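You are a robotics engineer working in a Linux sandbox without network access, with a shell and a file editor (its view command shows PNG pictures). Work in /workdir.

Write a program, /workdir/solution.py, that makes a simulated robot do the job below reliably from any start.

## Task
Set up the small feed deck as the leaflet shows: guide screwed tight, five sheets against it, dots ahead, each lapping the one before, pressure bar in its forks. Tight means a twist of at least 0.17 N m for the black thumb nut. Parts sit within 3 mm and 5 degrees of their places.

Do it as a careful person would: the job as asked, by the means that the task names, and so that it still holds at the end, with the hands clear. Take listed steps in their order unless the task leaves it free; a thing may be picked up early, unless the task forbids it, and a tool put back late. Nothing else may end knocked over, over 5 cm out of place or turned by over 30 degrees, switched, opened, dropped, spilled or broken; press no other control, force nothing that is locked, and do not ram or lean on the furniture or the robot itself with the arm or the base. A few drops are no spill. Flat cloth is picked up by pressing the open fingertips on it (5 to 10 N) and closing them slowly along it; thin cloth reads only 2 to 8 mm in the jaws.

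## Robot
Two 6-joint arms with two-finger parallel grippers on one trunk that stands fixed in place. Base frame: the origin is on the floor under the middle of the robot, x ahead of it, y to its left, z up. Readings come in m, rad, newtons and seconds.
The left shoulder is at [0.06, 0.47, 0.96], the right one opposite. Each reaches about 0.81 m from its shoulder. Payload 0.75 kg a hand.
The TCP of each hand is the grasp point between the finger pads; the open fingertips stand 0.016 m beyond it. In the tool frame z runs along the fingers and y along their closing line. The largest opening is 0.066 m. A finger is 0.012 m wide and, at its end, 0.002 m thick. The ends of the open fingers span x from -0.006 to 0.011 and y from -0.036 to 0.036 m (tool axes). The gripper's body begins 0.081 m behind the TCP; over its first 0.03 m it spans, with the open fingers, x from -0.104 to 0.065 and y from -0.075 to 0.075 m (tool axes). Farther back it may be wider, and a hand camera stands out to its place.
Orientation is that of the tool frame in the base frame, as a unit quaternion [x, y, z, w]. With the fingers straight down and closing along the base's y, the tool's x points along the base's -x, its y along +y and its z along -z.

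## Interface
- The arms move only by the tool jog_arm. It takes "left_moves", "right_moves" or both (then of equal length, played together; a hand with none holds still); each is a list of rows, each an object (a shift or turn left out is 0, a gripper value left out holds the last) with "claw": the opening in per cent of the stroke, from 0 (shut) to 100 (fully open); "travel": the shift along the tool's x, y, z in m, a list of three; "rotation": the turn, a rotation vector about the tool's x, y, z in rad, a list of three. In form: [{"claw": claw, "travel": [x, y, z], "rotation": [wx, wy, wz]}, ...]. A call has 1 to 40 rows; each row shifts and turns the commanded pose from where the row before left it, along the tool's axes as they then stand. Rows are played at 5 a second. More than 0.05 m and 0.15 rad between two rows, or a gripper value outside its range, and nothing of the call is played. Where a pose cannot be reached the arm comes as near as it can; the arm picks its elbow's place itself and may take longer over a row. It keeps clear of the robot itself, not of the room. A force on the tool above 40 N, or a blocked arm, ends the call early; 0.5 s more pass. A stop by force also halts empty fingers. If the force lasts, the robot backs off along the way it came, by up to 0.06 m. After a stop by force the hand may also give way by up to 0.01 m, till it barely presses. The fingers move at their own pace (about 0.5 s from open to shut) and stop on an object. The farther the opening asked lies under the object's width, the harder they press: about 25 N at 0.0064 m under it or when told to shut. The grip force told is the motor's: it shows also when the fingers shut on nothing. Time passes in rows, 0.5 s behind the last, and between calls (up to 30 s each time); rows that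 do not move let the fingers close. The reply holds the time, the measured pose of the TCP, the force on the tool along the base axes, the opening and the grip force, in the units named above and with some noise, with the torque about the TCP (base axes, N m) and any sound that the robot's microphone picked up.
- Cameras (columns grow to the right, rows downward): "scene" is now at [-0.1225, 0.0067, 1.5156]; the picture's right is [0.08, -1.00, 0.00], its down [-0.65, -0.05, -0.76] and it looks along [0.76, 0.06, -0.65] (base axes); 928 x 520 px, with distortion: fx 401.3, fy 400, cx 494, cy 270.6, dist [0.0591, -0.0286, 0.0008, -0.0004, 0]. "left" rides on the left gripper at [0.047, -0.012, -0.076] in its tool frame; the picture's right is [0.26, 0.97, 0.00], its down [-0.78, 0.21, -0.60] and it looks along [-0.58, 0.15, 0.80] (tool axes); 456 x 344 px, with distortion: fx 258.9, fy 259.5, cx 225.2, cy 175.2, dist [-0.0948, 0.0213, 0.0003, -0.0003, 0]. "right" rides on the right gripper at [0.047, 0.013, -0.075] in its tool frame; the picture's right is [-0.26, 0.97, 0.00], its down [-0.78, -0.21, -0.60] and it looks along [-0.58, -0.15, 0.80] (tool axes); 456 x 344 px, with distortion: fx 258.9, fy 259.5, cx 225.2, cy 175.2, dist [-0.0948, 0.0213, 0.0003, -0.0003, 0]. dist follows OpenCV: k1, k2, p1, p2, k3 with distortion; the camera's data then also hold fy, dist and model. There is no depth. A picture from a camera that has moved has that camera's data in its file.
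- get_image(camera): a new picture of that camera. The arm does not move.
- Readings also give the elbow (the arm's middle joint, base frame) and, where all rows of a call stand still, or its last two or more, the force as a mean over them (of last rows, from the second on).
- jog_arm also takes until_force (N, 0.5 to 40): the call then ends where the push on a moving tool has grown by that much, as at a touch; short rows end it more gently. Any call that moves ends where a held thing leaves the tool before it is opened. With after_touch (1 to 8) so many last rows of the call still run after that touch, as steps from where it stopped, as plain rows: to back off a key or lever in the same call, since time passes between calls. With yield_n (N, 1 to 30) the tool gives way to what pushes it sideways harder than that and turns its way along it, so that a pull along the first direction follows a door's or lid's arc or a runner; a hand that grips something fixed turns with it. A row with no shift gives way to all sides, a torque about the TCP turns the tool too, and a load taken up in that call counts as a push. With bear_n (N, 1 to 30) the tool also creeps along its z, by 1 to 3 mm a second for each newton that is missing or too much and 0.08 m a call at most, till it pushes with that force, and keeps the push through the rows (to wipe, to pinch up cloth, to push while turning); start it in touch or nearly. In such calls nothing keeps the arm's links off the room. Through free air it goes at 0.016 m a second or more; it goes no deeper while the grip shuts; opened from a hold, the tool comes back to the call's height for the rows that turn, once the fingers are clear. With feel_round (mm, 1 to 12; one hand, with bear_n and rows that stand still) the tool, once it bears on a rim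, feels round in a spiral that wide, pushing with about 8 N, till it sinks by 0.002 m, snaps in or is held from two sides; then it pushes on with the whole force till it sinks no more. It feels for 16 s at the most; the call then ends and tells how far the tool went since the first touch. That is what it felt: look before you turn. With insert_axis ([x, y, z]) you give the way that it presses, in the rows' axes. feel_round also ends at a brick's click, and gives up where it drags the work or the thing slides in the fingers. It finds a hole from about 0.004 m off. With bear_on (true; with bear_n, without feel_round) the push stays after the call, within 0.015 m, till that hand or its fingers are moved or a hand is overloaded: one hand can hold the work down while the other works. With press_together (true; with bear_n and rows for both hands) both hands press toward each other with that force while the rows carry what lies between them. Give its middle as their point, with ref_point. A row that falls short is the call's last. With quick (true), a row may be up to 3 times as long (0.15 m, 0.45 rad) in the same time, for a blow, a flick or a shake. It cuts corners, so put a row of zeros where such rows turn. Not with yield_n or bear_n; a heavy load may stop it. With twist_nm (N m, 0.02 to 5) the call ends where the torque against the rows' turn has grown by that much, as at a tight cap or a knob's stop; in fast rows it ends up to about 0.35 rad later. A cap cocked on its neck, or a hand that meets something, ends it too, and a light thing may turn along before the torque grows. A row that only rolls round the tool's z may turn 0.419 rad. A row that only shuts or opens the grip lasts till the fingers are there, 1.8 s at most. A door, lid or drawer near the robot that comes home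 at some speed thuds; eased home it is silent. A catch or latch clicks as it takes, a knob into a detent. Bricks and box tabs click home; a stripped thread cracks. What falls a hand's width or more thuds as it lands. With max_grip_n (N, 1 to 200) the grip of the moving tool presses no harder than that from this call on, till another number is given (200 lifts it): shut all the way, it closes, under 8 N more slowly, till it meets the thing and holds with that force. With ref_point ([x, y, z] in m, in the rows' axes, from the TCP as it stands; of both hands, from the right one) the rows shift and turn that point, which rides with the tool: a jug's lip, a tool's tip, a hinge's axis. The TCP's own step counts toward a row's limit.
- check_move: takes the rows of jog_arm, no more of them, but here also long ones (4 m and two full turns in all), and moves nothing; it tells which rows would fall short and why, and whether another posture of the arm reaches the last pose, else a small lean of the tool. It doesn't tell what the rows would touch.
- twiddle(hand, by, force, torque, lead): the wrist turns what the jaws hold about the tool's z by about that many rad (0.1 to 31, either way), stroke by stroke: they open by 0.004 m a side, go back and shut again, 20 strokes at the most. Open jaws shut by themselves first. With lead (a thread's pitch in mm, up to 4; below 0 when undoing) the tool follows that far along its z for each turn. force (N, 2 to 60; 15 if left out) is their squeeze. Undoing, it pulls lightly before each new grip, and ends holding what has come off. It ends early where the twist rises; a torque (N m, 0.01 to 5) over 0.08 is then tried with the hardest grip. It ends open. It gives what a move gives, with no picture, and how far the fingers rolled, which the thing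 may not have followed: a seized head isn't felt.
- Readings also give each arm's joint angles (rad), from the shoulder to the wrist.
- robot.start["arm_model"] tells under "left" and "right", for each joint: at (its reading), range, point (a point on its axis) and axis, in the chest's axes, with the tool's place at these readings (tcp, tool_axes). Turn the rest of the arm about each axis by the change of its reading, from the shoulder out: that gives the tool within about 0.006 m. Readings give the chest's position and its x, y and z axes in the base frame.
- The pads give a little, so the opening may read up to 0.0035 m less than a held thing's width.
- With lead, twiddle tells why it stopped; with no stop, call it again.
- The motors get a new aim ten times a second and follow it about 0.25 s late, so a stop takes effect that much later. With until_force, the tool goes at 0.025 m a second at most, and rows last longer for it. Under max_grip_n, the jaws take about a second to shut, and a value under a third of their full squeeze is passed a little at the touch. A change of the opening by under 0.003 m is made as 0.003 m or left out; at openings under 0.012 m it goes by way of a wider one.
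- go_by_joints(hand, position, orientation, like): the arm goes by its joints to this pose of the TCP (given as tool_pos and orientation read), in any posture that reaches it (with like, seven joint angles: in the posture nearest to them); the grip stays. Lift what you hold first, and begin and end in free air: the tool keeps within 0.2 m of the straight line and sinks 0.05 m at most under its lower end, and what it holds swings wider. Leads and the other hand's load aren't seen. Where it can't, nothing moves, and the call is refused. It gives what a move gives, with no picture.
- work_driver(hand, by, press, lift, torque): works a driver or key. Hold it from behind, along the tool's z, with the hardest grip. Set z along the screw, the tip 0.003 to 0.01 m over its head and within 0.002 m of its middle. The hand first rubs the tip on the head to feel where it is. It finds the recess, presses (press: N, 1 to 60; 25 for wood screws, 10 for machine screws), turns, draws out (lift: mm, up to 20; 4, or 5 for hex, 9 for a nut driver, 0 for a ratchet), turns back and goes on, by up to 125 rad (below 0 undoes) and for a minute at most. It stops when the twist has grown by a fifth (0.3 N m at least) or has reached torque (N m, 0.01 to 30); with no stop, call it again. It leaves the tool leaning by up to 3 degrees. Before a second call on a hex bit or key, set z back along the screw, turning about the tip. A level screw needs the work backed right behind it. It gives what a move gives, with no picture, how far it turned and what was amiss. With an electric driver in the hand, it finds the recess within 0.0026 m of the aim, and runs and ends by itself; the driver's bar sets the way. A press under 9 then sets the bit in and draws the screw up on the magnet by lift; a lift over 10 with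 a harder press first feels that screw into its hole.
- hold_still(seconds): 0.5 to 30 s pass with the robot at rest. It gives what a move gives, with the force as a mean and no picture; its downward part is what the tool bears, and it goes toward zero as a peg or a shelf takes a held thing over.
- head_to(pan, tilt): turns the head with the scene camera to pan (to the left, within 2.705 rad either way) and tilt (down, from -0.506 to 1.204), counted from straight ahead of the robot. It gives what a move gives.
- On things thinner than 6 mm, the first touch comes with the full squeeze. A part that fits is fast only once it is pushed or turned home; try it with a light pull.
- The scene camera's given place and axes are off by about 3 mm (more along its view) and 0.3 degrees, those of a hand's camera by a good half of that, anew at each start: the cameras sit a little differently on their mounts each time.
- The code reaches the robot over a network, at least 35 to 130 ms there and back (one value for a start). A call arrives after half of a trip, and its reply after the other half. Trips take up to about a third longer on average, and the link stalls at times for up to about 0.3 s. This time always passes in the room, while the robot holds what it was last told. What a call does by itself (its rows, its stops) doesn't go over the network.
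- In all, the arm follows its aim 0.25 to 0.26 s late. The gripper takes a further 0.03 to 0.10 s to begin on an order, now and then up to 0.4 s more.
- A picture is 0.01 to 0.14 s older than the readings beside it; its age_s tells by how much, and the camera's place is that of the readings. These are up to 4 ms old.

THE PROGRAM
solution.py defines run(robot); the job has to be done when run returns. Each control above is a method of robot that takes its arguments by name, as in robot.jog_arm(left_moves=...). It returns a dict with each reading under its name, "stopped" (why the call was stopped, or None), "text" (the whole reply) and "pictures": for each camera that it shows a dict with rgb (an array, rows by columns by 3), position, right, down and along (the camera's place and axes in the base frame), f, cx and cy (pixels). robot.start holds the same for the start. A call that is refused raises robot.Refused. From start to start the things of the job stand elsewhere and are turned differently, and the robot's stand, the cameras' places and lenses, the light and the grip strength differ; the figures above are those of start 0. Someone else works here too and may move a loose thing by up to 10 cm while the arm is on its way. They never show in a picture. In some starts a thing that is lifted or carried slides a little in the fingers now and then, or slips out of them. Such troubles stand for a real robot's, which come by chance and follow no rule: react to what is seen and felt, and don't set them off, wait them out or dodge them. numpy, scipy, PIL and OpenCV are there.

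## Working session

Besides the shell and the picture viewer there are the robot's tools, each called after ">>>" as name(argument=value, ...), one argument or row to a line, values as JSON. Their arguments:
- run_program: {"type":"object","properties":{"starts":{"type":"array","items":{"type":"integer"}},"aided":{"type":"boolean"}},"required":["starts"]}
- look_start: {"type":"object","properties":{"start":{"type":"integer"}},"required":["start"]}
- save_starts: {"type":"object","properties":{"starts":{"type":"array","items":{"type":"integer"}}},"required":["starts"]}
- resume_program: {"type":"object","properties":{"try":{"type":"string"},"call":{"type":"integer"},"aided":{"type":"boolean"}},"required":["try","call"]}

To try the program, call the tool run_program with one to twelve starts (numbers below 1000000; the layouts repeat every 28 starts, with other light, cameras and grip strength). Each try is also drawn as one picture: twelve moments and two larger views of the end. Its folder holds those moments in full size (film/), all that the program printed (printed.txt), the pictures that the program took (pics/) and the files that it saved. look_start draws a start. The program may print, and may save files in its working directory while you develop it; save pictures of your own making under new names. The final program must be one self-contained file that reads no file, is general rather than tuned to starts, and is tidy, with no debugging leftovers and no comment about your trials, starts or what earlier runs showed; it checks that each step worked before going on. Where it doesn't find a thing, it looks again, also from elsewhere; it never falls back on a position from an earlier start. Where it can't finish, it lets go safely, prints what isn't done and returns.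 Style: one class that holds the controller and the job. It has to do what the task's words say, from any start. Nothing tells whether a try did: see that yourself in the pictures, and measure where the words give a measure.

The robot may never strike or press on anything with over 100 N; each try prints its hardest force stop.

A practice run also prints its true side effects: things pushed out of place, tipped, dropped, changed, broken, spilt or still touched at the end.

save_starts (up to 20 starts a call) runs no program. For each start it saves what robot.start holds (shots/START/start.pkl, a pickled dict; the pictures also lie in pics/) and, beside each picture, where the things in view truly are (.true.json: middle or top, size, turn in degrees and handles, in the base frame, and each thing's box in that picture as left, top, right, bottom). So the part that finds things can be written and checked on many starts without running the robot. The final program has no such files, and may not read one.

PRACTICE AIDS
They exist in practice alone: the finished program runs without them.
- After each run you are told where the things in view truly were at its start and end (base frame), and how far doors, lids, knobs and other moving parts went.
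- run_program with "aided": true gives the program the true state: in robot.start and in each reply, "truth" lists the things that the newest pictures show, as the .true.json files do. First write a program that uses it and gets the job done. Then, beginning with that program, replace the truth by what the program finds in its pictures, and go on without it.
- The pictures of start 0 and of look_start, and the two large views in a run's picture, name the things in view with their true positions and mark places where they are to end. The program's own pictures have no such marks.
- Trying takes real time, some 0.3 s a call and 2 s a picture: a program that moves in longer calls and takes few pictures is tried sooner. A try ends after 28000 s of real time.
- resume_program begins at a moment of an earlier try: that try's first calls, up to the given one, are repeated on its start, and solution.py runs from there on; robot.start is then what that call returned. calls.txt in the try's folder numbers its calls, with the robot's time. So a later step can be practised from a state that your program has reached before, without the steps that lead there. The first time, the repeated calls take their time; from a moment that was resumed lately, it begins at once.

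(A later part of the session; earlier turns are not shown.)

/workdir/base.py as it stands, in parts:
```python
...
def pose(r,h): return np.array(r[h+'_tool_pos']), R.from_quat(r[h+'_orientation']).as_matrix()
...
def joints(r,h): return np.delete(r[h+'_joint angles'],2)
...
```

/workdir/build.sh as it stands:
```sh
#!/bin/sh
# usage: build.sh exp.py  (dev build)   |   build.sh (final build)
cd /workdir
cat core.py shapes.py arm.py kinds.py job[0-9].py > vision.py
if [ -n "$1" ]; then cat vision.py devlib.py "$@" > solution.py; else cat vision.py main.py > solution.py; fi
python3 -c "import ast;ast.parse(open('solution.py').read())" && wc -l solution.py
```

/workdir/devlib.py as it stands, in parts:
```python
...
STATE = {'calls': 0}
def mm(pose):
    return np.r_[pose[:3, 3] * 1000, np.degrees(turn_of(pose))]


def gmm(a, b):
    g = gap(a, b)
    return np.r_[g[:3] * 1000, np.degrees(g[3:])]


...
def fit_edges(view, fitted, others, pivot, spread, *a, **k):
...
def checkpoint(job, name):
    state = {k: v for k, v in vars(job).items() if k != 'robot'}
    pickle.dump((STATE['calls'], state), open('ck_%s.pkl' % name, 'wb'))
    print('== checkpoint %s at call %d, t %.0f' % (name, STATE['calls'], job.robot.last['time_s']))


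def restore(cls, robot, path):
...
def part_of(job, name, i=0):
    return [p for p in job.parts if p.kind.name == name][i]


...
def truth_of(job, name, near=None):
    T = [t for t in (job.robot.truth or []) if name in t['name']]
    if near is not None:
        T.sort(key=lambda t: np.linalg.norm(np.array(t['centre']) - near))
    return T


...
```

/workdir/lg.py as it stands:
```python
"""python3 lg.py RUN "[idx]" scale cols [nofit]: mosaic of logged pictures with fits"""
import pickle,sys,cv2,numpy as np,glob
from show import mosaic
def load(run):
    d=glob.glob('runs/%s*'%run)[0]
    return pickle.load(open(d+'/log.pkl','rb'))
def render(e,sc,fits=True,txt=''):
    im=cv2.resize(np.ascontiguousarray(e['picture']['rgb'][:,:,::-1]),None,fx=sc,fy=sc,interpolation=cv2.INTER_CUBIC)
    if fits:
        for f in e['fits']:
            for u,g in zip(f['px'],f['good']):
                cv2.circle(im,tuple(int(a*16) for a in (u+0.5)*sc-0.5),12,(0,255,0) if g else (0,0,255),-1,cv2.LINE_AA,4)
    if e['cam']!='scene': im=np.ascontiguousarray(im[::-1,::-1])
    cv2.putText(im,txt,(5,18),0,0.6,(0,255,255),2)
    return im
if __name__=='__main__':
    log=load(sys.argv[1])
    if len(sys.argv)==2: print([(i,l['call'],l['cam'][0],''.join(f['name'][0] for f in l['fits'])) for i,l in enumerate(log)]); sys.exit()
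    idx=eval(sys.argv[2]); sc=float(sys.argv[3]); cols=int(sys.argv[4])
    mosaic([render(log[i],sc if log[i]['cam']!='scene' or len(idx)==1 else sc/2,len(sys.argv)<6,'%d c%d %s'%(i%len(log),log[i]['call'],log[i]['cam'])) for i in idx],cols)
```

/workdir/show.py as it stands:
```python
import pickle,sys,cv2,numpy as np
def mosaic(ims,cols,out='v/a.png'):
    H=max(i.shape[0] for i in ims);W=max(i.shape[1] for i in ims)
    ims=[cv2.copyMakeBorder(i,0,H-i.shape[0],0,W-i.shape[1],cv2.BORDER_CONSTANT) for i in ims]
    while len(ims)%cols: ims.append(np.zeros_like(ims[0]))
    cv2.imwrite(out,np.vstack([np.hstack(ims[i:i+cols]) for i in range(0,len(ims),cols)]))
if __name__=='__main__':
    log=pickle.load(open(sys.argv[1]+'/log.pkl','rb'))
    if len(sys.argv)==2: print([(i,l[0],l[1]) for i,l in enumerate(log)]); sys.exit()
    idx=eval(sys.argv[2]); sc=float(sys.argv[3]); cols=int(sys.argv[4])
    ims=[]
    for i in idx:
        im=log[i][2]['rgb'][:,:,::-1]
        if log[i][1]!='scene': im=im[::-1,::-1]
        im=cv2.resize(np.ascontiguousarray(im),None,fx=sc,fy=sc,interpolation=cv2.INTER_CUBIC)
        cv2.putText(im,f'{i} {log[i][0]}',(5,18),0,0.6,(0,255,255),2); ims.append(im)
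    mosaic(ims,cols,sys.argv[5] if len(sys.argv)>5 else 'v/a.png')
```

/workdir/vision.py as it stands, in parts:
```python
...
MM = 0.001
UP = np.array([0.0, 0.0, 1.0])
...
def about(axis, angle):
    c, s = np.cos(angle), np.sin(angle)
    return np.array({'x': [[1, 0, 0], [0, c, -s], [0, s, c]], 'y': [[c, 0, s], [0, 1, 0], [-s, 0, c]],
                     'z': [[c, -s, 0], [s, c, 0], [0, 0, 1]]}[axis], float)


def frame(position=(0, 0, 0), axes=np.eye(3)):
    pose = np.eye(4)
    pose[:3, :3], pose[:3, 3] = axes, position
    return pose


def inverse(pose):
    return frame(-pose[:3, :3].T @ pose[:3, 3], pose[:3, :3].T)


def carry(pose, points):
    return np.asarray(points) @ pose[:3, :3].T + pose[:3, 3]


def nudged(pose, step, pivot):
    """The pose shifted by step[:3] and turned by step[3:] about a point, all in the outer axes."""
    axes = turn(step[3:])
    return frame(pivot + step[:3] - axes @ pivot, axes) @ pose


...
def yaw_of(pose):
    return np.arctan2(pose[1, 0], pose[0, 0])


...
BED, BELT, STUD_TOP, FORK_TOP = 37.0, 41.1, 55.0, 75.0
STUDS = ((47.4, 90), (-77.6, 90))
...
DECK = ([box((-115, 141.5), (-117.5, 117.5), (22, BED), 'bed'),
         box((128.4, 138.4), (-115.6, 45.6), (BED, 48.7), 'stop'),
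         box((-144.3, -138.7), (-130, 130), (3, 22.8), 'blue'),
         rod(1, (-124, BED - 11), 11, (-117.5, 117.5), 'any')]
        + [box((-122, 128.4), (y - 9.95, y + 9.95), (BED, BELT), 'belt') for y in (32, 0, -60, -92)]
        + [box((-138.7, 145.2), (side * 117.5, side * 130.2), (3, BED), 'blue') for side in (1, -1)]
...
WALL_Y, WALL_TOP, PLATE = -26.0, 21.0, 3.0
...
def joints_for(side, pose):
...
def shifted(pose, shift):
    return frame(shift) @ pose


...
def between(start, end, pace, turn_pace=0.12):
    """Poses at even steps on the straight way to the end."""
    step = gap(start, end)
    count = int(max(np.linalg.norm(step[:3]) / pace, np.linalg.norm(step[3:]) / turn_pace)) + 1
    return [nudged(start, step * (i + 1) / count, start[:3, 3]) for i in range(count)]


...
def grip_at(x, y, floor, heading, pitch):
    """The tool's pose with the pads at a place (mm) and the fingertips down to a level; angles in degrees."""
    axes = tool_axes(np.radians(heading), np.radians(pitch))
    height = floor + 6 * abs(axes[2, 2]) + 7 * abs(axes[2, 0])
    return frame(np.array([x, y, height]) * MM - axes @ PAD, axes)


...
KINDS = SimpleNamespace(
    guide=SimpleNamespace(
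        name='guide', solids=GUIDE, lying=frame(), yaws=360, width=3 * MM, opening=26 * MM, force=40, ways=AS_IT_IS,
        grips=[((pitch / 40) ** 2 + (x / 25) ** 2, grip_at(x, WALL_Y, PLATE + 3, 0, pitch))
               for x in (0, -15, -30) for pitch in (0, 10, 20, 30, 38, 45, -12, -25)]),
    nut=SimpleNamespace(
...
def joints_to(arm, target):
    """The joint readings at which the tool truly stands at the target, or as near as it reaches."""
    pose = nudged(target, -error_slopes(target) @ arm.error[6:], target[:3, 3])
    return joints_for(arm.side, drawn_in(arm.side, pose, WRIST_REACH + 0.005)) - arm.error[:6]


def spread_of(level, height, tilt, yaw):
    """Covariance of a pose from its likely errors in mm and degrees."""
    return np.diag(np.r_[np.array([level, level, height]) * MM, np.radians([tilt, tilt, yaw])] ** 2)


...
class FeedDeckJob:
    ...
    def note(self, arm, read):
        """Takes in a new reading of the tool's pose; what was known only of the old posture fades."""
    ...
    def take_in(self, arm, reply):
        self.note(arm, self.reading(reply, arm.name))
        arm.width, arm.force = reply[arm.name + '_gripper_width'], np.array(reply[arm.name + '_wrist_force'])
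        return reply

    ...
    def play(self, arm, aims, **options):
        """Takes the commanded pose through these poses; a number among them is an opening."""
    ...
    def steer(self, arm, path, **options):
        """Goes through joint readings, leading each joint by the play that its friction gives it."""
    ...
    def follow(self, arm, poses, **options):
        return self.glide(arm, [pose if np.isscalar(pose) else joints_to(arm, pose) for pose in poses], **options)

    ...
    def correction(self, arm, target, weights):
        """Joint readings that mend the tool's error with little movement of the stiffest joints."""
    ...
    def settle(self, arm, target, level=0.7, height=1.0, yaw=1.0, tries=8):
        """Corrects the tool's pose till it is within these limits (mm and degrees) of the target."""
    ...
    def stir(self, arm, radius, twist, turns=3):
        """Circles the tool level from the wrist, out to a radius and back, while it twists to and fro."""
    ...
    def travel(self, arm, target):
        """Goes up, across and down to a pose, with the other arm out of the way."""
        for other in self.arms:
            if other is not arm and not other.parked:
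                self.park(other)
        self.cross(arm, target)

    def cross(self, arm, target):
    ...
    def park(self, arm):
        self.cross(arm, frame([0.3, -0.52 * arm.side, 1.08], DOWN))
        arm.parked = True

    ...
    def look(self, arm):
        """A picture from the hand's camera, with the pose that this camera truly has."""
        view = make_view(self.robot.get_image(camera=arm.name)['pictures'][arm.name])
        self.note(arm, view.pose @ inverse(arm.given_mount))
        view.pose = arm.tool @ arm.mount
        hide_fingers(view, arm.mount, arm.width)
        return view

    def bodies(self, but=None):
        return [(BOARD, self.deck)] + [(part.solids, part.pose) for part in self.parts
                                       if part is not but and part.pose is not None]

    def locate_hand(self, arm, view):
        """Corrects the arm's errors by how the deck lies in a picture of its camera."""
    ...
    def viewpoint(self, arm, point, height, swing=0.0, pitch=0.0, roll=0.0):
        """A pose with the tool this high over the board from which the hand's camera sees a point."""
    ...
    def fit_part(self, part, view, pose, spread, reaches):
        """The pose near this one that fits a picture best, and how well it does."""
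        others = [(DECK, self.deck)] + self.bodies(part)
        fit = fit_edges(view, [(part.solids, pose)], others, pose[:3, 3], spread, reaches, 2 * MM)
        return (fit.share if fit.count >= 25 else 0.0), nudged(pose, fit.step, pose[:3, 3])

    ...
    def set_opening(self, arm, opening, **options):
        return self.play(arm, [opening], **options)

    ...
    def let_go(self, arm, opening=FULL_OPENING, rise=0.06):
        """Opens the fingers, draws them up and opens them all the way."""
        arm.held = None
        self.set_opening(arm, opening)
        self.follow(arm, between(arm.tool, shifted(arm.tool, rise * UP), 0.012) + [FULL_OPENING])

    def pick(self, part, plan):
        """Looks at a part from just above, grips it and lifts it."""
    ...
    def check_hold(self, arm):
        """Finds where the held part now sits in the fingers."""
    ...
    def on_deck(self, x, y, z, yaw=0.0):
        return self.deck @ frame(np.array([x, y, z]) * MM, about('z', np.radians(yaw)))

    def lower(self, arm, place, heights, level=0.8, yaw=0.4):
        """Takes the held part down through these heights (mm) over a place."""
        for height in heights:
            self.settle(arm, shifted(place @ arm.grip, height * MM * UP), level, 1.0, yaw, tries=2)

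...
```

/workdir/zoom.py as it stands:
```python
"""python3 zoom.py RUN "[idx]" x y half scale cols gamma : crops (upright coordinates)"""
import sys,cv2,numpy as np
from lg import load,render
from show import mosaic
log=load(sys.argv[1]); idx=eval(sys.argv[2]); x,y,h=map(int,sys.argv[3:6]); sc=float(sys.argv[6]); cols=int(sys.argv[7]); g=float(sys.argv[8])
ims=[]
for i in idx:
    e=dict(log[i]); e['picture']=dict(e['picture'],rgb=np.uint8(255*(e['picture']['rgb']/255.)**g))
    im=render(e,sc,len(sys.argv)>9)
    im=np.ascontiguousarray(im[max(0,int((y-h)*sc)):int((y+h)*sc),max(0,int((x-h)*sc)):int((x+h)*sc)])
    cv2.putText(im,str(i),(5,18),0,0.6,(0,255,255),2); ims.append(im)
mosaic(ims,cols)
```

View /workdir/v/a.png

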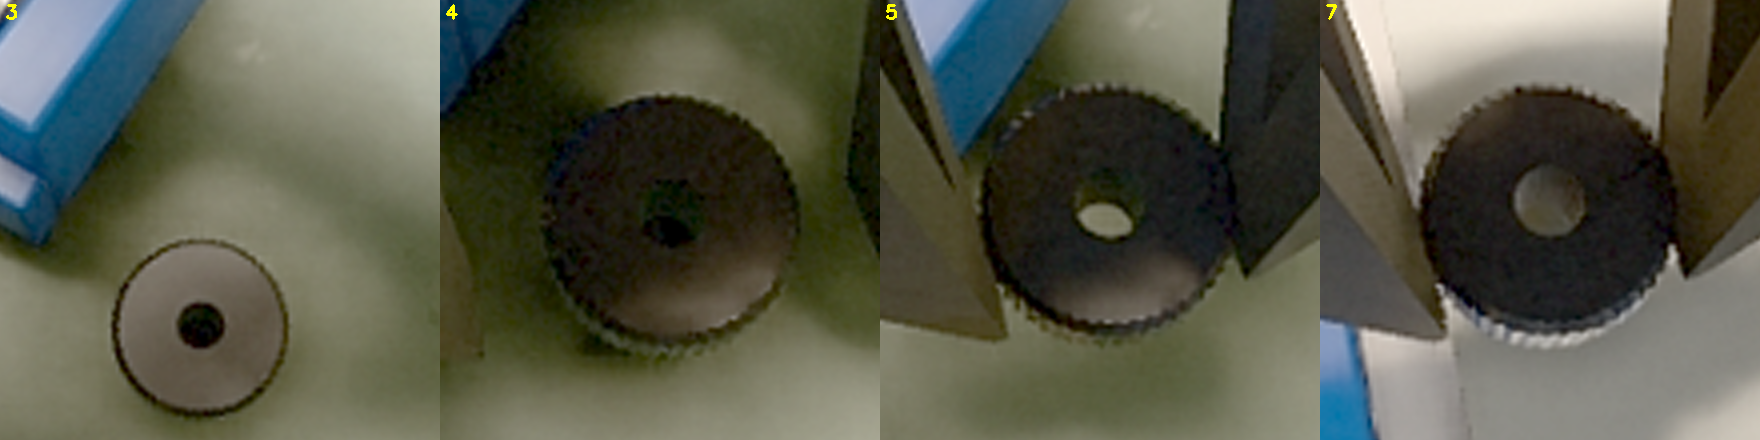

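```bash
cd /workdir && cat >> devlib.py <<'EOF'


def tr(job, name, near=None):
    return [(t['centre'], t['yaw'], t['tilt']) for t in truth_of(job, name, near)[:1]]
EOF
cat > e9.py <<'EOF'


def status(job, arm, tag, pic=True):
    if pic:
        job.look(arm)
    r = job.robot.last
    n = job.on_deck(*STUDS[1], STUD_TOP)
    print(tag, 'nut', gmm(n, arm.tool @ inverse(arm.grip)), 'lead z %.1f' % gmm(arm.read, arm.aim)[2], 'F', arm.force, 'Tz', r[arm.name + '_wrist_torque'][2], 'w', arm.width, tr(job, 'nut', n[:3, 3]))


def dev_run(robot):
    job = restore(FeedDeckJob, robot, '/workdir/runs/023_start10/ck_nut.pkl')
    np.set_printoptions(precision=1)
    nut = part_of(job, 'nut', 0)
    other, arm = job.arms
    arm.grip = grip_at(-1, -0.5, 3, 0, -15)
    job.note(arm, arm.read)
    view = job.look(arm)
    fit = fit_edges(view, [(nut.solids, nut.pose)], [(DECK, job.deck)] + job.bodies(nut), nut.pose[:3, 3], spread_of(2, 0.2, 0.2, 0.1), (10, 7, 5, 3, 2, 2), 2 * MM)
    nut.pose = nudged(nut.pose, fit.step, nut.pose[:3, 3])
    arm.grip = inverse(nut.pose) @ arm.tool
    # stand upright
    place = job.place
    status(job, arm, 'start')
    job.lower(arm, place, (8, 5, 2.5), 0.6, 3)
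    status(job, arm, 'over')
    for h in (0, -2, -4):
        job.steer(arm, [job.correction(arm, shifted(place @ arm.grip, h * MM * UP), np.array([1, 1, 0.7, 0.03, 0.03, 0.01]))])
        status(job, arm, 'h %d' % h)
    checkpoint(job, 'touch')
    for k in range(3):
        job.stir(arm, 2.0 * MM, 0)
        status(job, arm, 'stirred')
    checkpoint(job, 'stirred')
    pivot = nut.pose[:3, 3].copy()
    for k in range(6):
        job.play(arm, [nudged(arm.aim, np.r_[0, 0, -0.1 * MM, 0, 0, -0.13 * (i + 1)], pivot + arm.aim[:3, 3] - arm.read[:3, 3] * 1.0 - 0 * pivot) for i in range(2)])
        status(job, arm, 'turn')
EOF
./build.sh e9.py
```

```text
1205 solution.py
```

>>> resume_program(
  try="runs/023_start10",
  call=100,
  aided=true,
)

```text
start 10: the program ran to its end; ended at 196 s after 33 calls; force stops 0; side effects: fd nut0 is still touched; picture: runs/024_start10/film.png
truly, at the start (base frame, m): small feed deck middle [0.377, -0.1, 0.774], turned -90.0 degrees; aluminium guide middle [0.372, -0.295, 0.746], turned -90.0 degrees; small tag sheet middle [0.312, 0.09, 0.746], turned 2.0 degrees; small tag sheet middle [0.312, 0.174, 0.746], turned -1.0 degrees; small tag sheet middle [0.312, 0.258, 0.746], turned 1.0 degrees; small tag sheet middle [0.492, 0.148, 0.746], turned -2.0 degrees; small tag sheet middle [0.492, 0.232, 0.746], turned 1.0 degrees; pressure bar middle [0.402, -0.449, 0.758], turned 0.0 degrees; black thumb nut middle [0.233, -0.258, 0.743], turned 98.0 degrees; black thumb nut middle [0.512, -0.304, 0.743], turned -109.0 degrees; feed deck board middle [0.482, -0.1, 0.742], turned -90.0 degrees
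truly, at the end (base frame, m): small feed deck middle [0.377, -0.1, 0.774], turned -90.0 degrees; aluminium guide middle [0.379, -0.022, 0.782], turned -90.0 degrees; small tag sheet middle [0.312, 0.09, 0.746], turned 2.0 degrees; small tag sheet middle [0.312, 0.174, 0.746], turned -1.0 degrees; small tag sheet middle [0.312, 0.258, 0.746], turned 1.0 degrees; small tag sheet middle [0.492, 0.148, 0.746], turned -2.0 degrees; small tag sheet middle [0.492, 0.232, 0.746], turned 1.0 degrees; pressure bar middle [0.402, -0.449, 0.758], turned 0.0 degrees; black thumb nut middle [0.295, -0.006, 0.8], turned -40.0 degrees; feed deck board middle [0.482, -0.1, 0.742], turned -90.0 degrees; feed deck leaflet middle [0.658, -0.1, 0.869], turned -90.0 degrees
      pic 0 right fit NUT share 0.28 n 24 rms 0.56 step [-0.5 -0.4  0.1  0.  -0.  -0. ] sd [0.1 0.1 0.2 0.2 0.2 0.1]
start nut [-1.1  4.2 14.6  0.9 -2.8  0.3] lead z 1.8 F [-3.5 -6.3 -0.9] Tz 0.04 w 0.0239 [([0.299, -0.006, 0.811], 53.0, 3)]
over nut [ 1.   0.2  2.7  0.2 -0.1 -0.4] lead z -4.6 F [-4.3 -6.   2.2] Tz 0.03 w 0.0239 [([0.301, -0.01, 0.799], 52.0, 0)]
h 0 nut [ 1.2  0.   2.2  0.3 -0.3 -0.5] lead z -8.5 F [3.6 2.7 8.7] Tz 0.08 w 0.024 [([0.301, -0.01, 0.799], 51.0, 3)]
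h -2 nut [ 1.3  0.1  2.   0.3 -0.3 -0.5] lead z -10.3 F [ 0.9 -1.6  8.7] Tz 0.11 w 0.0239 [([0.301, -0.01, 0.799], 51.0, 3)]
h -4 nut [ 1.5  0.4  1.9  0.4 -0.4 -0.6] lead z -12.2 F [ 1.4 -2.   9.9] Tz 0.12 w 0.0238 [([0.301, -0.01, 0.799], 51.0, 4)]
== checkpoint touch at call 115, t 171
stirred nut [ 2.7  0.6  1.6  0.3 -0.7 -0.8] lead z 1.7 F [1.5 2.  1.7] Tz 0.0 w 0.0238 [([0.302, -0.01, 0.799], 49.0, 6)]
stirred nut [ 2.8  0.6  1.6  0.3 -0.7 -0.9] lead z 1.3 F [-0.5 -1.2  1.4] Tz 0.01 w 0.0238 [([0.302, -0.01, 0.799], 49.0, 6)]
stirred nut [ 3.1  1.3  1.9  0.4 -0.8 -0.9] lead z 1.0 F [-3.8 -5.2  0.9] Tz 0.02 w 0.0238 [([0.303, -0.009, 0.799], 49.0, 6)]
== checkpoint stirred at call 121, t 189
turn nut [  3.8   2.7   1.6   1.4  -1.3 -15.5] lead z 1.3 F [5.8 6.9 2.8] Tz 0.14 w 0.0238 [([0.303, -0.008, 0.799], 34.0, 5)]
turn nut [  4.7   2.    1.5   2.2  -1.6 -30.3] lead z 1.5 F [5.  3.9 1.5] Tz 0.08 w 0.0238 [([0.304, -0.009, 0.799], 20.0, 6)]
turn nut [  5.7   1.1   1.5   2.5  -1.6 -45.5] lead z 1.7 F [5.4 3.7 2.6] Tz 0.15 w 0.0238 [([0.304, -0.01, 0.799], 4.0, 6)]
turn nut [  3.    2.9   2.1   3.4  -1.7 -60.4] lead z 1.7 F [5.1 3.9 0.7] Tz 0.05 w 0.0238 [([0.301, -0.008, 0.8], -10.0, 7)]
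turn nut [  0.9   3.3   2.1   4.2  -1.7 -74.9] lead z 2.5 F [4.5 4.5 1.2] Tz 0.02 w 0.0238 [([0.299, -0.007, 0.8], -25.0, 8)]
turn nut [ -3.4   4.6   2.2   4.5  -1.8 -89.6] lead z 3.2 F [ 4.2  4.2 -0.2] Tz 0.07 w 0.0238 [([0.295, -0.006, 0.8], -40.0, 9)]
calls 133 pictures 15 cpu 0 t 196
```

```bash
cd /workdir && cat >> devlib.py <<'EOF'


def status(job, arm, tag, pic=True, stud=1):
    if pic:
        job.look(arm)
    r = job.robot.last
    n = job.on_deck(*STUDS[stud], STUD_TOP)
    print(tag, 'nut', gmm(n, arm.tool @ inverse(arm.grip)), 'lead z %.1f' % gmm(arm.read, arm.aim)[2], 'F', arm.force, 'Tz', r[arm.name + '_wrist_torque'][2], 'w', arm.width, tr(job, 'nut', n[:3, 3]))
EOF
cat > e10.py <<'EOF'


def dev_run(robot):
    job = restore(FeedDeckJob, robot, '/workdir/runs/024_start10/ck_touch.pkl')
    np.set_printoptions(precision=1)
    nut = part_of(job, 'nut', 0)
    other, arm = job.arms
    axis = (-arm.read[2, :3]).tolist()
    r = job.take_in(arm, robot.jog_arm(right_moves=[{}] * 5, bear_n=6, feel_round=4, insert_axis=axis))
    print(r['text'][:600])
    status(job, arm, 'felt')
    arm.aim = arm.read
    checkpoint(job, 'felt')
    local = carry(inverse(arm.tool), nut.pose[:3, 3]).tolist()
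    for k in range(5):
        r = job.take_in(arm, robot.jog_arm(right_moves=[{'rotation': (0.13 * np.array(axis)).tolist()}] * 3, ref_point=local))
        status(job, arm, 'turn')
EOF
./build.sh e10.py
```

```text
1192 solution.py
```

>>> resume_program(
  try="runs/024_start10",
  call=115,
  aided=true,
)

```text
start 10: the program ran to its end; ended at 186 s after 12 calls; force stops 0; side effects: fd nut0 is still touched; picture: runs/025_start10/film.png
truly, at the start (base frame, m): small feed deck middle [0.377, -0.1, 0.774], turned -90.0 degrees; aluminium guide middle [0.372, -0.295, 0.746], turned -90.0 degrees; small tag sheet middle [0.312, 0.09, 0.746], turned 2.0 degrees; small tag sheet middle [0.312, 0.174, 0.746], turned -1.0 degrees; small tag sheet middle [0.312, 0.258, 0.746], turned 1.0 degrees; small tag sheet middle [0.492, 0.148, 0.746], turned -2.0 degrees; small tag sheet middle [0.492, 0.232, 0.746], turned 1.0 degrees; pressure bar middle [0.402, -0.449, 0.758], turned 0.0 degrees; black thumb nut middle [0.233, -0.258, 0.743], turned 98.0 degrees; black thumb nut middle [0.512, -0.304, 0.743], turned -109.0 degrees; feed deck board middle [0.482, -0.1, 0.742], turned -90.0 degrees
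truly, at the end (base frame, m): small feed deck middle [0.377, -0.1, 0.774], turned -90.0 degrees; aluminium guide middle [0.379, -0.022, 0.782], turned -90.0 degrees; small tag sheet middle [0.312, 0.09, 0.746], turned 2.0 degrees; small tag sheet middle [0.312, 0.174, 0.746], turned -1.0 degrees; small tag sheet middle [0.312, 0.258, 0.746], turned 1.0 degrees; small tag sheet middle [0.492, 0.148, 0.746], turned -2.0 degrees; small tag sheet middle [0.492, 0.232, 0.746], turned 1.0 degrees; pressure bar middle [0.402, -0.449, 0.758], turned 0.0 degrees; black thumb nut middle [0.298, -0.01, 0.79], turned -66.0 degrees; feed deck board middle [0.482, -0.1, 0.742], turned -90.0 degrees; feed deck leaflet middle [0.658, -0.1, 0.869], turned -90.0 degrees
   [116] jog_arm stopped: stopped in row 5 (right hand): it sank and bears again, or is held from two sides; the commanded pose is now the measured one
time_s: 179.1
left_tool_pos: [0.2944, 0.5154, 1.0794]
left_orientation: [-0.003, 1.0, -0.022, -0.005]
left_wrist_force: [-0.5, 0.2, 0.5]
left_mean force: [-0.05, -0.16, 0.02]
left_wrist_torque: [-0.01, -0.01, -0.01]
left_gripper_width: 0.066
left_gripper_force: 0.1
left_joint angles: [-0.225, -0.382, 0.0, 1.892, 0.04, 1.653, -0.218]
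left_elbow: [0.0049, 0.457, 1.2609]
right_tool_pos: [0.3047, -0.0138, 0.8051]
right_orientation: [0.014, 0.988, 0.016, -0.151]
right_wrist_force: [1.8, 2.2, 1.9]
right_mean force: [1.67, 0.58, 7.54]
right_wrist_torque: [-0.03, -0.09, -0.01]
right_gripper_width: 0.0
felt nut [ 0.   0.2 -7.2  0.6 -0.5 -1.1] lead z -3.0 F [1.8 2.2 1.9] Tz -0.01 w 0.0235 [([0.3, -0.01, 0.791], 45.0, 11)]
== checkpoint felt at call 117, t 179
turn nut [  0.    0.4  -8.1   1.5  -0.6 -22.8] lead z 0.8 F [3.4 5.  2. ] Tz 0.17 w 0.0235 [([0.299, -0.01, 0.79], 24.0, 10)]
turn nut [  0.2   0.4  -8.2   2.7  -1.  -44.9] lead z 1.5 F [ 3.9  4.2 -0.6] Tz 0.1 w 0.0235 [([0.299, -0.01, 0.79], 1.0, 10)]
turn nut [  0.4   0.6  -8.4   3.7  -1.1 -67.4] lead z 2.9 F [ 4.1  6.1 -1.2] Tz 0.05 w 0.0235 [([0.299, -0.01, 0.79], -21.0, 9)]
turn nut [  0.8   0.6  -8.6   4.5  -1.1 -89.8] lead z 4.3 F [ 5.1  5.9 -1.3] Tz 0.05 w 0.0235 [([0.299, -0.01, 0.79], -44.0, 9)]
turn nut [   1.     0.6   -8.7    5.3   -1.2 -111.7] lead z 5.7 F [ 3.1  3.1 -2.2] Tz 0.02 w 0.0235 [([0.298, -0.01, 0.79], -66.0, 8)]
calls 127 pictures 6 cpu 0 t 186
```

```bash
cd /workdir && cat > e11.py <<'EOF'


def dev_run(robot):
    job = restore(FeedDeckJob, robot, '/workdir/runs/025_start10/ck_felt.pkl')
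    STATE['verbose'] = False
    np.set_printoptions(precision=1)
    nut = part_of(job, 'nut', 0)
    other, arm = job.arms
    top = job.on_deck(*STUDS[1], STUD_TOP)
    job.let_go(arm, 0.04, 0.04)
    job.look(arm)
    print('released', tr(job, 'nut', top[:3, 3]))
    job.cross(other, job.viewpoint(other, top[:3, 3], 0.075, 0, 0.6, 0))
    job.look(other)
    job.park(other)
    nut.pose = job.on_deck(*STUDS[1], STUD_TOP - 8, 60)
    arm.grip = grip_at(0, 0, 3, 0, 0)
    job.follow(arm, [0.036] + between(arm.tool, shifted(nut.pose @ arm.grip, 0.025 * UP), 0.02))
    job.lower(arm, nut.pose, (20, 10, 4, 0), 0.8, 3)
    status(job, arm, 'regrip')
    checkpoint(job, 'regrip')
    for k in range(4):
        r = job.take_in(arm, robot.twiddle(hand='right', by=6.28, lead=1.0, torque=0.2))
        print([l for l in r['text'].split('\n') if not l.startswith(('left_', 'right_', 'chest', 'head'))])
        status(job, arm, 'twiddled')
EOF
./build.sh e11.py
```

```text
1200 solution.py
```

>>> resume_program(
  try="runs/025_start10",
  call=117,
  aided=true,
)

```text
start 10: the program ran to its end; ended at 394 s after 24 calls; force stops 0; side effects: fd guide is still touched; picture: runs/026_start10/film.png
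truly, at the start (base frame, m): small feed deck middle [0.377, -0.1, 0.774], turned -90.0 degrees; aluminium guide middle [0.372, -0.295, 0.746], turned -90.0 degrees; small tag sheet middle [0.312, 0.09, 0.746], turned 2.0 degrees; small tag sheet middle [0.312, 0.174, 0.746], turned -1.0 degrees; small tag sheet middle [0.312, 0.258, 0.746], turned 1.0 degrees; small tag sheet middle [0.492, 0.148, 0.746], turned -2.0 degrees; small tag sheet middle [0.492, 0.232, 0.746], turned 1.0 degrees; pressure bar middle [0.402, -0.449, 0.758], turned 0.0 degrees; black thumb nut middle [0.233, -0.258, 0.743], turned 98.0 degrees; black thumb nut middle [0.512, -0.304, 0.743], turned -109.0 degrees; feed deck board middle [0.482, -0.1, 0.742], turned -90.0 degrees
truly, at the end (base frame, m): small feed deck middle [0.377, -0.1, 0.774], turned -90.0 degrees; aluminium guide middle [0.38, -0.021, 0.782], turned -90.0 degrees; small tag sheet middle [0.312, 0.09, 0.746], turned 2.0 degrees; small tag sheet middle [0.312, 0.174, 0.746], turned -1.0 degrees; small tag sheet middle [0.312, 0.258, 0.746], turned 1.0 degrees; small tag sheet middle [0.492, 0.148, 0.746], turned -2.0 degrees; small tag sheet middle [0.492, 0.232, 0.746], turned 1.0 degrees; pressure bar middle [0.402, -0.449, 0.758], turned 0.0 degrees; black thumb nut middle [0.299, -0.01, 0.785], turned 32.0 degrees; black thumb nut middle [0.512, -0.304, 0.743], turned -109.0 degrees; feed deck board middle [0.482, -0.1, 0.742], turned -90.0 degrees; feed deck leaflet middle [0.658, -0.1, 0.869], turned -90.0 degrees
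released [([0.299, -0.01, 0.788], 40.0, 0)]
regrip nut [-0.1  0.1 -7.4  0.2  0.  60.1] lead z -2.6 F [-2.8 -4.8  1.1] Tz 0.02 w 0.036 [([0.299, -0.01, 0.788], 40.0, 0)]
== checkpoint regrip at call 133, t 200
['time_s: 227.8', 'fingers rolled: 6.283', 'strokes: 4']
twiddled nut [ -1.9  -1.5 -11.8   0.2  -0.2  -6.4] lead z 1.9 F [-1.5 -2.2  0.3] Tz 0.02 w 0.038 [([0.299, -0.01, 0.787], 45.0, 0)]
['time_s: 292.2', 'fingers rolled: 5.463', 'strokes: 4']
twiddled nut [ -0.7  -0.3 -17.6  -2.2   0.9 -89.7] lead z 7.3 F [ 0.1 -0.8  1. ] Tz -0.01 w 0.0656 [([0.299, -0.01, 0.786], 93.0, 0)]
['time_s: 328.1', 'fingers rolled: 6.283', 'strokes: 3']
twiddled nut [ -0.1   3.1 -15.4  -2.5   0.9 -97.4] lead z 5.1 F [0.9 0.3 0.6] Tz 0.05 w 0.0576 [([0.299, -0.01, 0.785], 99.0, 0)]
['time_s: 393.5', 'fingers rolled: 1.117', 'strokes: 3']
twiddled nut [   2.     4.   -16.9   -3.     1.4 -112.4] lead z 6.5 F [2.3 3.2 0.5] Tz -0.03 w 0.0657 [([0.299, -0.01, 0.785], 32.0, 0)]
calls 141 pictures 7 cpu 0 t 394
```

```bash
cd /workdir && python3 zoom.py 026 "[0,1,2,3,4,6]" 228 190 85 3 3 0.6
```

```text
(no output)
```

View /workdir/v/a.png

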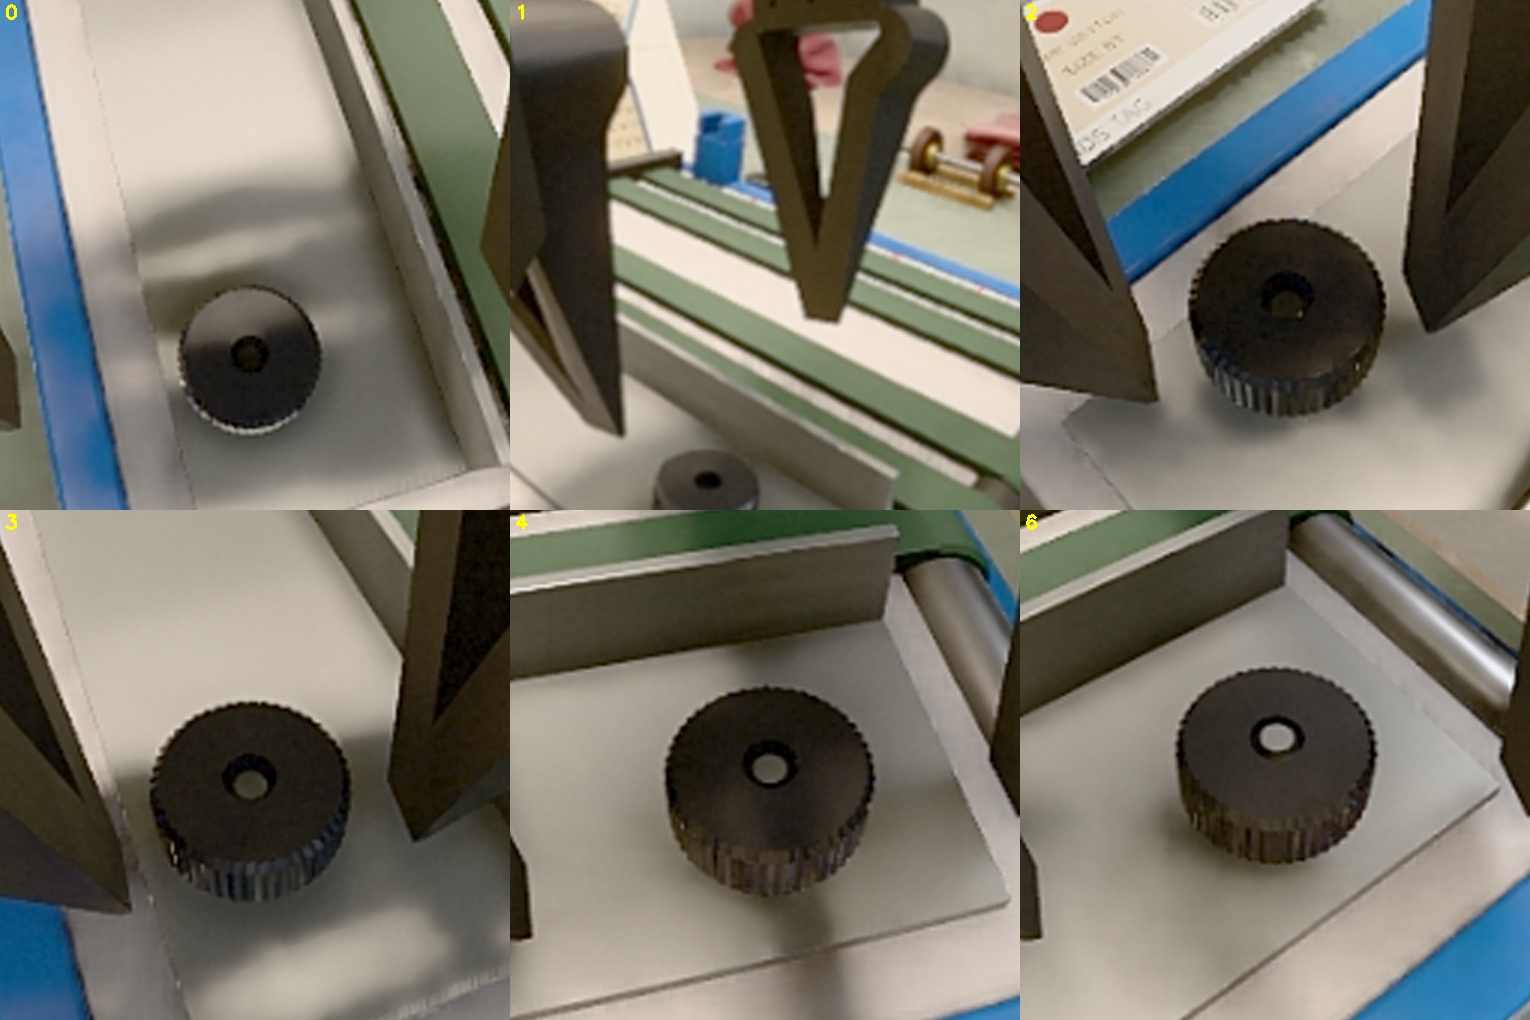

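```bash
cd /workdir
cat >> job3.py <<'EOF'

    # ------------------------------------------------------------ the nuts

    def twist(self, arm, reply):
        return float(np.array(reply[arm.name + '_wrist_torque']) @ arm.read[:3, 2])

    def swing(self, arm, place, grip, start, end):
        """Tool poses that turn a grip about a place from one heading to another."""
        count = int(abs(end - start) / 0.13) + 1
        return [place @ frame(axes=about('z', angle)) @ grip for angle in np.linspace(start, end, count + 1)[1:]]
EOF
cat > e12.py <<'EOF'


def dev_run(robot):
    job = restore(FeedDeckJob, robot, '/workdir/runs/026_start10/ck_regrip.pkl')
    STATE['verbose'] = False
    np.set_printoptions(precision=1)
    other, arm = job.arms
    grip = arm.grip = shifted(grip_at(0, 0, 3, 0, 0), [-2 * MM, 0, 0])
    print(mm(grip))
    a, b = np.radians([190, -70])
    here = np.radians(60)
    for k in range(13):
        place = job.on_deck(*STUDS[1], BED + PLATE + max(1.5, 6.5 - 0.72 * k))
        job.follow(arm, [0.038] + job.swing(arm, place, grip, here, a))
        job.settle(arm, place @ frame(axes=about('z', a)) @ grip, 1.0, 1.2, 3, tries=3)
        job.set_opening(arm, 0, max_grip_n=200)
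        out = []
        for s, e in zip(np.linspace(a, b, 5), np.linspace(a, b, 5)[1:]):
            r, _, _ = job.steer(arm, [joints_to(arm, p) for p in job.swing(arm, place, grip, s, e)])
            out.append('%.2f/%.0f' % (job.twist(arm, r), 1000 * (joints_for(1, arm.aim) - joints_for(1, arm.read))[5]))
        status(job, arm, '%d %s %.0fN' % (k, ' '.join(out), r['right_gripper_force']))
        here = b
        if k == 6:
            checkpoint(job, 'k6')
EOF
./build.sh e12.py
```

```text
1209 solution.py
```

>>> resume_program(
  try="runs/026_start10",
  call=133,
  aided=true,
)

```text
start 10: the program ran to its end; ended at 453 s after 119 calls; force stops 3, the hardest at 53 N; side effects: none; picture: runs/027_start10/film.png
truly, at the start (base frame, m): small feed deck middle [0.377, -0.1, 0.774], turned -90.0 degrees; aluminium guide middle [0.372, -0.295, 0.746], turned -90.0 degrees; small tag sheet middle [0.312, 0.09, 0.746], turned 2.0 degrees; small tag sheet middle [0.312, 0.174, 0.746], turned -1.0 degrees; small tag sheet middle [0.312, 0.258, 0.746], turned 1.0 degrees; small tag sheet middle [0.492, 0.148, 0.746], turned -2.0 degrees; small tag sheet middle [0.492, 0.232, 0.746], turned 1.0 degrees; pressure bar middle [0.402, -0.449, 0.758], turned 0.0 degrees; black thumb nut middle [0.233, -0.258, 0.743], turned 98.0 degrees; black thumb nut middle [0.512, -0.304, 0.743], turned -109.0 degrees; feed deck board middle [0.482, -0.1, 0.742], turned -90.0 degrees
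truly, at the end (base frame, m): small feed deck middle [0.377, -0.1, 0.774], turned -90.0 degrees; aluminium guide middle [0.38, -0.022, 0.782], turned -90.0 degrees; small tag sheet middle [0.312, 0.09, 0.746], turned 2.0 degrees; small tag sheet middle [0.312, 0.174, 0.746], turned -1.0 degrees; small tag sheet middle [0.312, 0.258, 0.746], turned 1.0 degrees; small tag sheet middle [0.492, 0.148, 0.746], turned -2.0 degrees; small tag sheet middle [0.492, 0.232, 0.746], turned 1.0 degrees; pressure bar middle [0.402, -0.449, 0.758], turned 0.0 degrees; black thumb nut middle [0.299, -0.01, 0.782], turned 14.0 degrees; black thumb nut middle [0.512, -0.304, 0.743], turned -109.0 degrees; feed deck board middle [0.482, -0.1, 0.742], turned -90.0 degrees
 23N nut [  0.9  -1.  -11.9   0.3  -0.1 -69.6] lead z -5.7 F [2.2 3.8 4.6] Tz 0.11 w 0.0238 [([0.299, -0.01, 0.784], -166.0, 0)]
5 -0.10/16 -0.12/21 -0.09/21 -0.07/22 23N nut [  0.6  -1.2 -12.6   0.4   0.2 -69.7] lead z -0.1 F [ 6.7 11.   0.7] Tz 0.08 w 0.0238 [([0.299, -0.01, 0.784], -63.0, 0)]
6 -0.07/18 -0.08/20 -0.08/19 -0.06/20 23N nut [  0.5  -0.3 -13.6   0.2   0.  -69.7] lead z -5.4 F [2.5 4.3 3.6] Tz 0.06 w 0.0233 [([0.299, -0.01, 0.783], 36.0, 0)]
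== checkpoint k6 at call 196, t 339
7 -0.13/24 -0.07/16 -0.08/25 -0.09/23 23N nut [  0.2   0.2 -13.6   0.1   0.  -69.7] lead z -4.9 F [-0.8 -0.4  0.8] Tz 0.08 w 0.024 [([0.299, -0.01, 0.782], 137.0, 0)]
   [214] jog_arm stopped: stopped in row 9 (right hand): the held thing left the tool; the commanded pose is now the measured one
8 -0.12/23 -0.25/28 -0.22/23 0.06/12 18N nut [ -9.8  12.9 -10.4   1.5   1.1 -63.5] lead z 3.9 F [-0.3  0.  -0.2] Tz -0.06 w 0.0 [([0.299, -0.01, 0.782], 33.0, 0)]
   [223] jog_arm stopped: stopped in row 3 (right hand): the held thing left the tool; the commanded pose is now the measured one
9 -0.27/28 -0.22/26 -0.11/28 0.04/17 18N nut [-16.2   3.8 -11.9  -0.6   0.9 -23. ] lead z 7.7 F [-0.1  0.5 -0.6] Tz -0.04 w 0.0 [([0.299, -0.01, 0.782], 23.0, 0)]
   [229] jog_arm stopped: stopped in row 8 (right hand): the held thing left the tool; the commanded pose is now the measured one
   [230] jog_arm stopped: stopped in row 9 (right hand): the force on the tool passed its limit at 48 N (the readings are from after the stop); the commanded pose is now the measured one
10 -0.32/29 0.08/15 0.04/15 -0.08/33 18N nut [-13.8 -10.5 -13.6  -3.4  -0.1 -68.9] lead z 2.3 F [ -9.6 -15.9  19.6] Tz 0.1 w 0.0 [([0.299, -0.01, 0.782], 22.0, 0)]
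   [233] jog_arm stopped: stopped in row 1 (right hand): the force on the tool passed its limit at 53 N (the readings are from after the stop); the commanded pose is now the measured one
11 -0.10/-953 -0.06/-6102 -0.12/-4967 -0.12/-3834 18N nut [ -18.7   -0.1  -10.9   -5.4    7.5 -119.6] lead z -3.6 F [-1.8  7.2  6. ] Tz 0.13 w 0.0 [([0.299, -0.01, 0.782], 22.0, 0)]
   [243] jog_arm stopped: stopped in row 23 (right hand): the force on the tool passed its limit at 53 N (the readings are from after the stop); the commanded pose is now the measured one
12 0.01/1585 -0.03/1604 -0.10/1673 -0.09/1636 18N nut [-169.2 -182.1  170.   -24.7   65.6   17.8] lead z 19.8 F [-2.1 -4.8  0.9] Tz 0.07 w 0.0 [([0.299, -0.01, 0.782], 14.0, 0)]
calls 252 pictures 13 cpu 1 t 453
```

```bash
cd /workdir && cat > e13.py <<'EOF'


def dev_run(robot):
    job = restore(FeedDeckJob, robot, '/workdir/runs/027_start10/ck_k6.pkl')
    STATE['verbose'] = False
    np.set_printoptions(precision=1)
    other, arm = job.arms
    grip = arm.grip
    a, b = np.radians([190, -70])
    place = job.on_deck(*STUDS[1], BED + PLATE + 1.5)
    top = place[:3, 3]

    def regrip(here, a):
        job.follow(arm, [0.038] + job.swing(arm, place, grip, here, a))
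        job.settle(arm, place @ frame(axes=about('z', a)) @ grip, 0.7, 1.2, 3, tries=4)
        job.set_opening(arm, 0, max_grip_n=200)

    def roll(n, step, **kw):
        aims = [arm.aim @ frame(axes=about('z', np.radians(step) * (i + 1))) for i in range(n)]
        r = job.play(arm, aims, **kw)
        job.look(arm)
        lag = 1000 * (joints_for(1, arm.aim) - joints_for(1, arm.read))[5]
        g = gmm(place, arm.tool @ inverse(grip))
        return r, '%.0f,%.0f:%.2f/%.0f(%.1f,%.1f)' % (np.degrees(yaw_of(inverse(place) @ arm.tool @ inverse(grip))), tr(job, 'nut', top)[0][1], -job.twist(arm, r), lag, g[0], g[1])

    job.set_opening(arm, 0.038)
    job.follow(arm, job.swing(arm, place, grip, b, 1.0))
    print('free', [roll(2, 5)[1] for k in range(4)])
    regrip(0.3, a)
    print(roll(33, 8, twist_nm=0.1)[1])
    regrip(yaw_of(inverse(place) @ arm.tool @ inverse(grip)), 2.0)
    checkpoint(job, 'near')
    out = []
    for k in range(16):
        r, s = roll(3, 3)
        out.append(s)
        if r['stopped'] or arm.width < 0.023:
            break
    print(' '.join(out))
    for t in (0.12, 0.17, 0.2, 0.24, 0.28):
        regrip(yaw_of(inverse(place) @ arm.tool @ inverse(grip)), 1.0)
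        r, s = roll(10, 3, twist_nm=t)
        print(t, s, arm.width)
EOF
./build.sh e13.py
```

```text
1228 solution.py
```

>>> resume_program(
  try="runs/027_start10",
  call=196,
  aided=true,
)

```text
start 10: the program ran to its end; ended at 433 s after 80 calls; force stops 0; side effects: fd nut0 is still touched; picture: runs/028_start10/film.png
truly, at the start (base frame, m): small feed deck middle [0.377, -0.1, 0.774], turned -90.0 degrees; aluminium guide middle [0.372, -0.295, 0.746], turned -90.0 degrees; small tag sheet middle [0.312, 0.09, 0.746], turned 2.0 degrees; small tag sheet middle [0.312, 0.174, 0.746], turned -1.0 degrees; small tag sheet middle [0.312, 0.258, 0.746], turned 1.0 degrees; small tag sheet middle [0.492, 0.148, 0.746], turned -2.0 degrees; small tag sheet middle [0.492, 0.232, 0.746], turned 1.0 degrees; pressure bar middle [0.402, -0.449, 0.758], turned 0.0 degrees; black thumb nut middle [0.233, -0.258, 0.743], turned 98.0 degrees; black thumb nut middle [0.512, -0.304, 0.743], turned -109.0 degrees; feed deck board middle [0.482, -0.1, 0.742], turned -90.0 degrees
truly, at the end (base frame, m): small feed deck middle [0.377, -0.1, 0.774], turned -90.0 degrees; aluminium guide middle [0.379, -0.022, 0.782], turned -90.0 degrees; small tag sheet middle [0.312, 0.09, 0.746], turned 2.0 degrees; small tag sheet middle [0.312, 0.174, 0.746], turned -1.0 degrees; small tag sheet middle [0.312, 0.258, 0.746], turned 1.0 degrees; small tag sheet middle [0.492, 0.148, 0.746], turned -2.0 degrees; small tag sheet middle [0.492, 0.232, 0.746], turned 1.0 degrees; pressure bar middle [0.402, -0.449, 0.758], turned 0.0 degrees; black thumb nut middle [0.299, -0.01, 0.782], turned 34.0 degrees; feed deck board middle [0.482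, -0.1, 0.742], turned -90.0 degrees; feed deck leaflet middle [0.658, -0.1, 0.869], turned -90.0 degrees
free ['48,36:0.09/20(-0.8,0.8)', '38,36:0.09/20(-1.1,0.6)', '28,36:0.08/18(-0.4,0.7)', '18,36:0.09/19(0.1,1.8)']
-74,133:0.11/16(0.7,-2.7)
== checkpoint near at call 218, t 380
105,123:0.10/17(-0.7,0.1) 96,114:0.09/15(-0.6,-0.0) 88,105:0.10/19(-0.4,0.2) 78,96:0.07/17(-0.2,0.3) 70,87:0.07/21(-0.3,0.4) 61,78:0.11/20(0.0,0.1) 52,69:0.09/21(0.2,0.2) 43,60:0.07/19(0.2,0.3) 34,51:0.09/20(0.2,0.2) 25,42:0.23/26(0.4,0.1) 16,36:0.34/29(0.7,0.1) 7,35:0.32/36(1.1,0.1) -2,35:0.15/25(1.0,-0.2) -11,35:0.36/33(1.8,-0.7) -20,35:0.28/27(1.8,-0.8) -29,35:0.23/25(1.1,-0.9)
   [255] jog_arm stopped: stopped in row 3 (right hand): the torque grew by the amount asked; the commanded pose is now the measured one
0.12 51,35:-0.28/14(0.8,1.0) 0.0235
   [259] jog_arm stopped: stopped in row 5 (right hand): the torque grew by the amount asked; the commanded pose is now the measured one
0.17 48,35:-0.16/12(-0.2,-0.2) 0.0234
   [267] jog_arm stopped: stopped in row 4 (right hand): the torque grew by the amount asked; the commanded pose is now the measured one
0.2 49,35:-0.16/22(-0.1,-0.1) 0.0234
   [271] jog_arm stopped: stopped in row 6 (right hand): the torque grew by the amount asked; the commanded pose is now the measured one
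0.24 44,35:-0.11/24(-1.2,-0.9) 0.0235
0.28 29,34:0.24/41(-3.5,-1.8) 0.0233
calls 276 pictures 26 cpu 1 t 433
```

```bash
cd /workdir
cat > e14.py <<'EOF'


def dev_run(robot):
    job = restore(FeedDeckJob, robot, '/workdir/runs/023_start10/ck_guide.pkl')
    STATE['verbose'] = False
    np.set_printoptions(precision=1)
    sheets = [p for p in job.parts if p.kind.name == 'sheet']
    for k, force in ((1, 6), (2, 12), (3, 200)):
        sheet = sheets[k]
        KINDS.sheet.force = force
        final = job.on_deck(100 - 45 * k, -30, BELT, -90)
        plan = job.plan(sheet, sheet.pose, [(0, shifted(final, 8 * MM * UP))])
        print(k, plan.cost, plan.arm.name, mm(plan.grip))
        arm = plan.arm
        STATE['verbose'] = True
        ok = job.pick(sheet, plan)
        print('pick', ok, arm.width, robot.last[arm.name + '_gripper_force'], gmm(plan.grip, arm.grip))
        if not ok:
            continue
        print('hold', job.check_hold(arm), gmm(plan.grip, arm.grip), tr(job, 'sheet', sheet.pose[:3, 3]))
        job.travel(arm, shifted(plan.place @ arm.grip, [0, -0.003, 0.03]))
        print('hold', job.check_hold(arm), gmm(plan.grip, arm.grip), tr(job, 'sheet', sheet.pose[:3, 3]))
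        STATE['verbose'] = False
        job.lower(arm, shifted(plan.place, [0, -0.003, 0]), (16, 8, 2), 1.2, 0.8)
        job.settle(arm, plan.place @ arm.grip, 0.7, 1.0, 0.5)
        job.look(arm)
        print('before', gmm(final, sheet.pose), tr(job, 'sheet', sheet.pose[:3, 3]), final[:3, 3] * 1000)
        job.let_go(arm, 0.061, 0.05)
        view = job.look(arm)
        job.locate_hand(arm, view)
        share, sheet.pose = job.fit_part(sheet, view, final, spread_of(3, 1.5, 2, 2), (10, 7, 5, 3, 2, 2))
        print('after %.2f' % share, gmm(final, sheet.pose), tr(job, 'sheet', sheet.pose[:3, 3]))
EOF
./build.sh e14.py
```

```text
1217 solution.py
```

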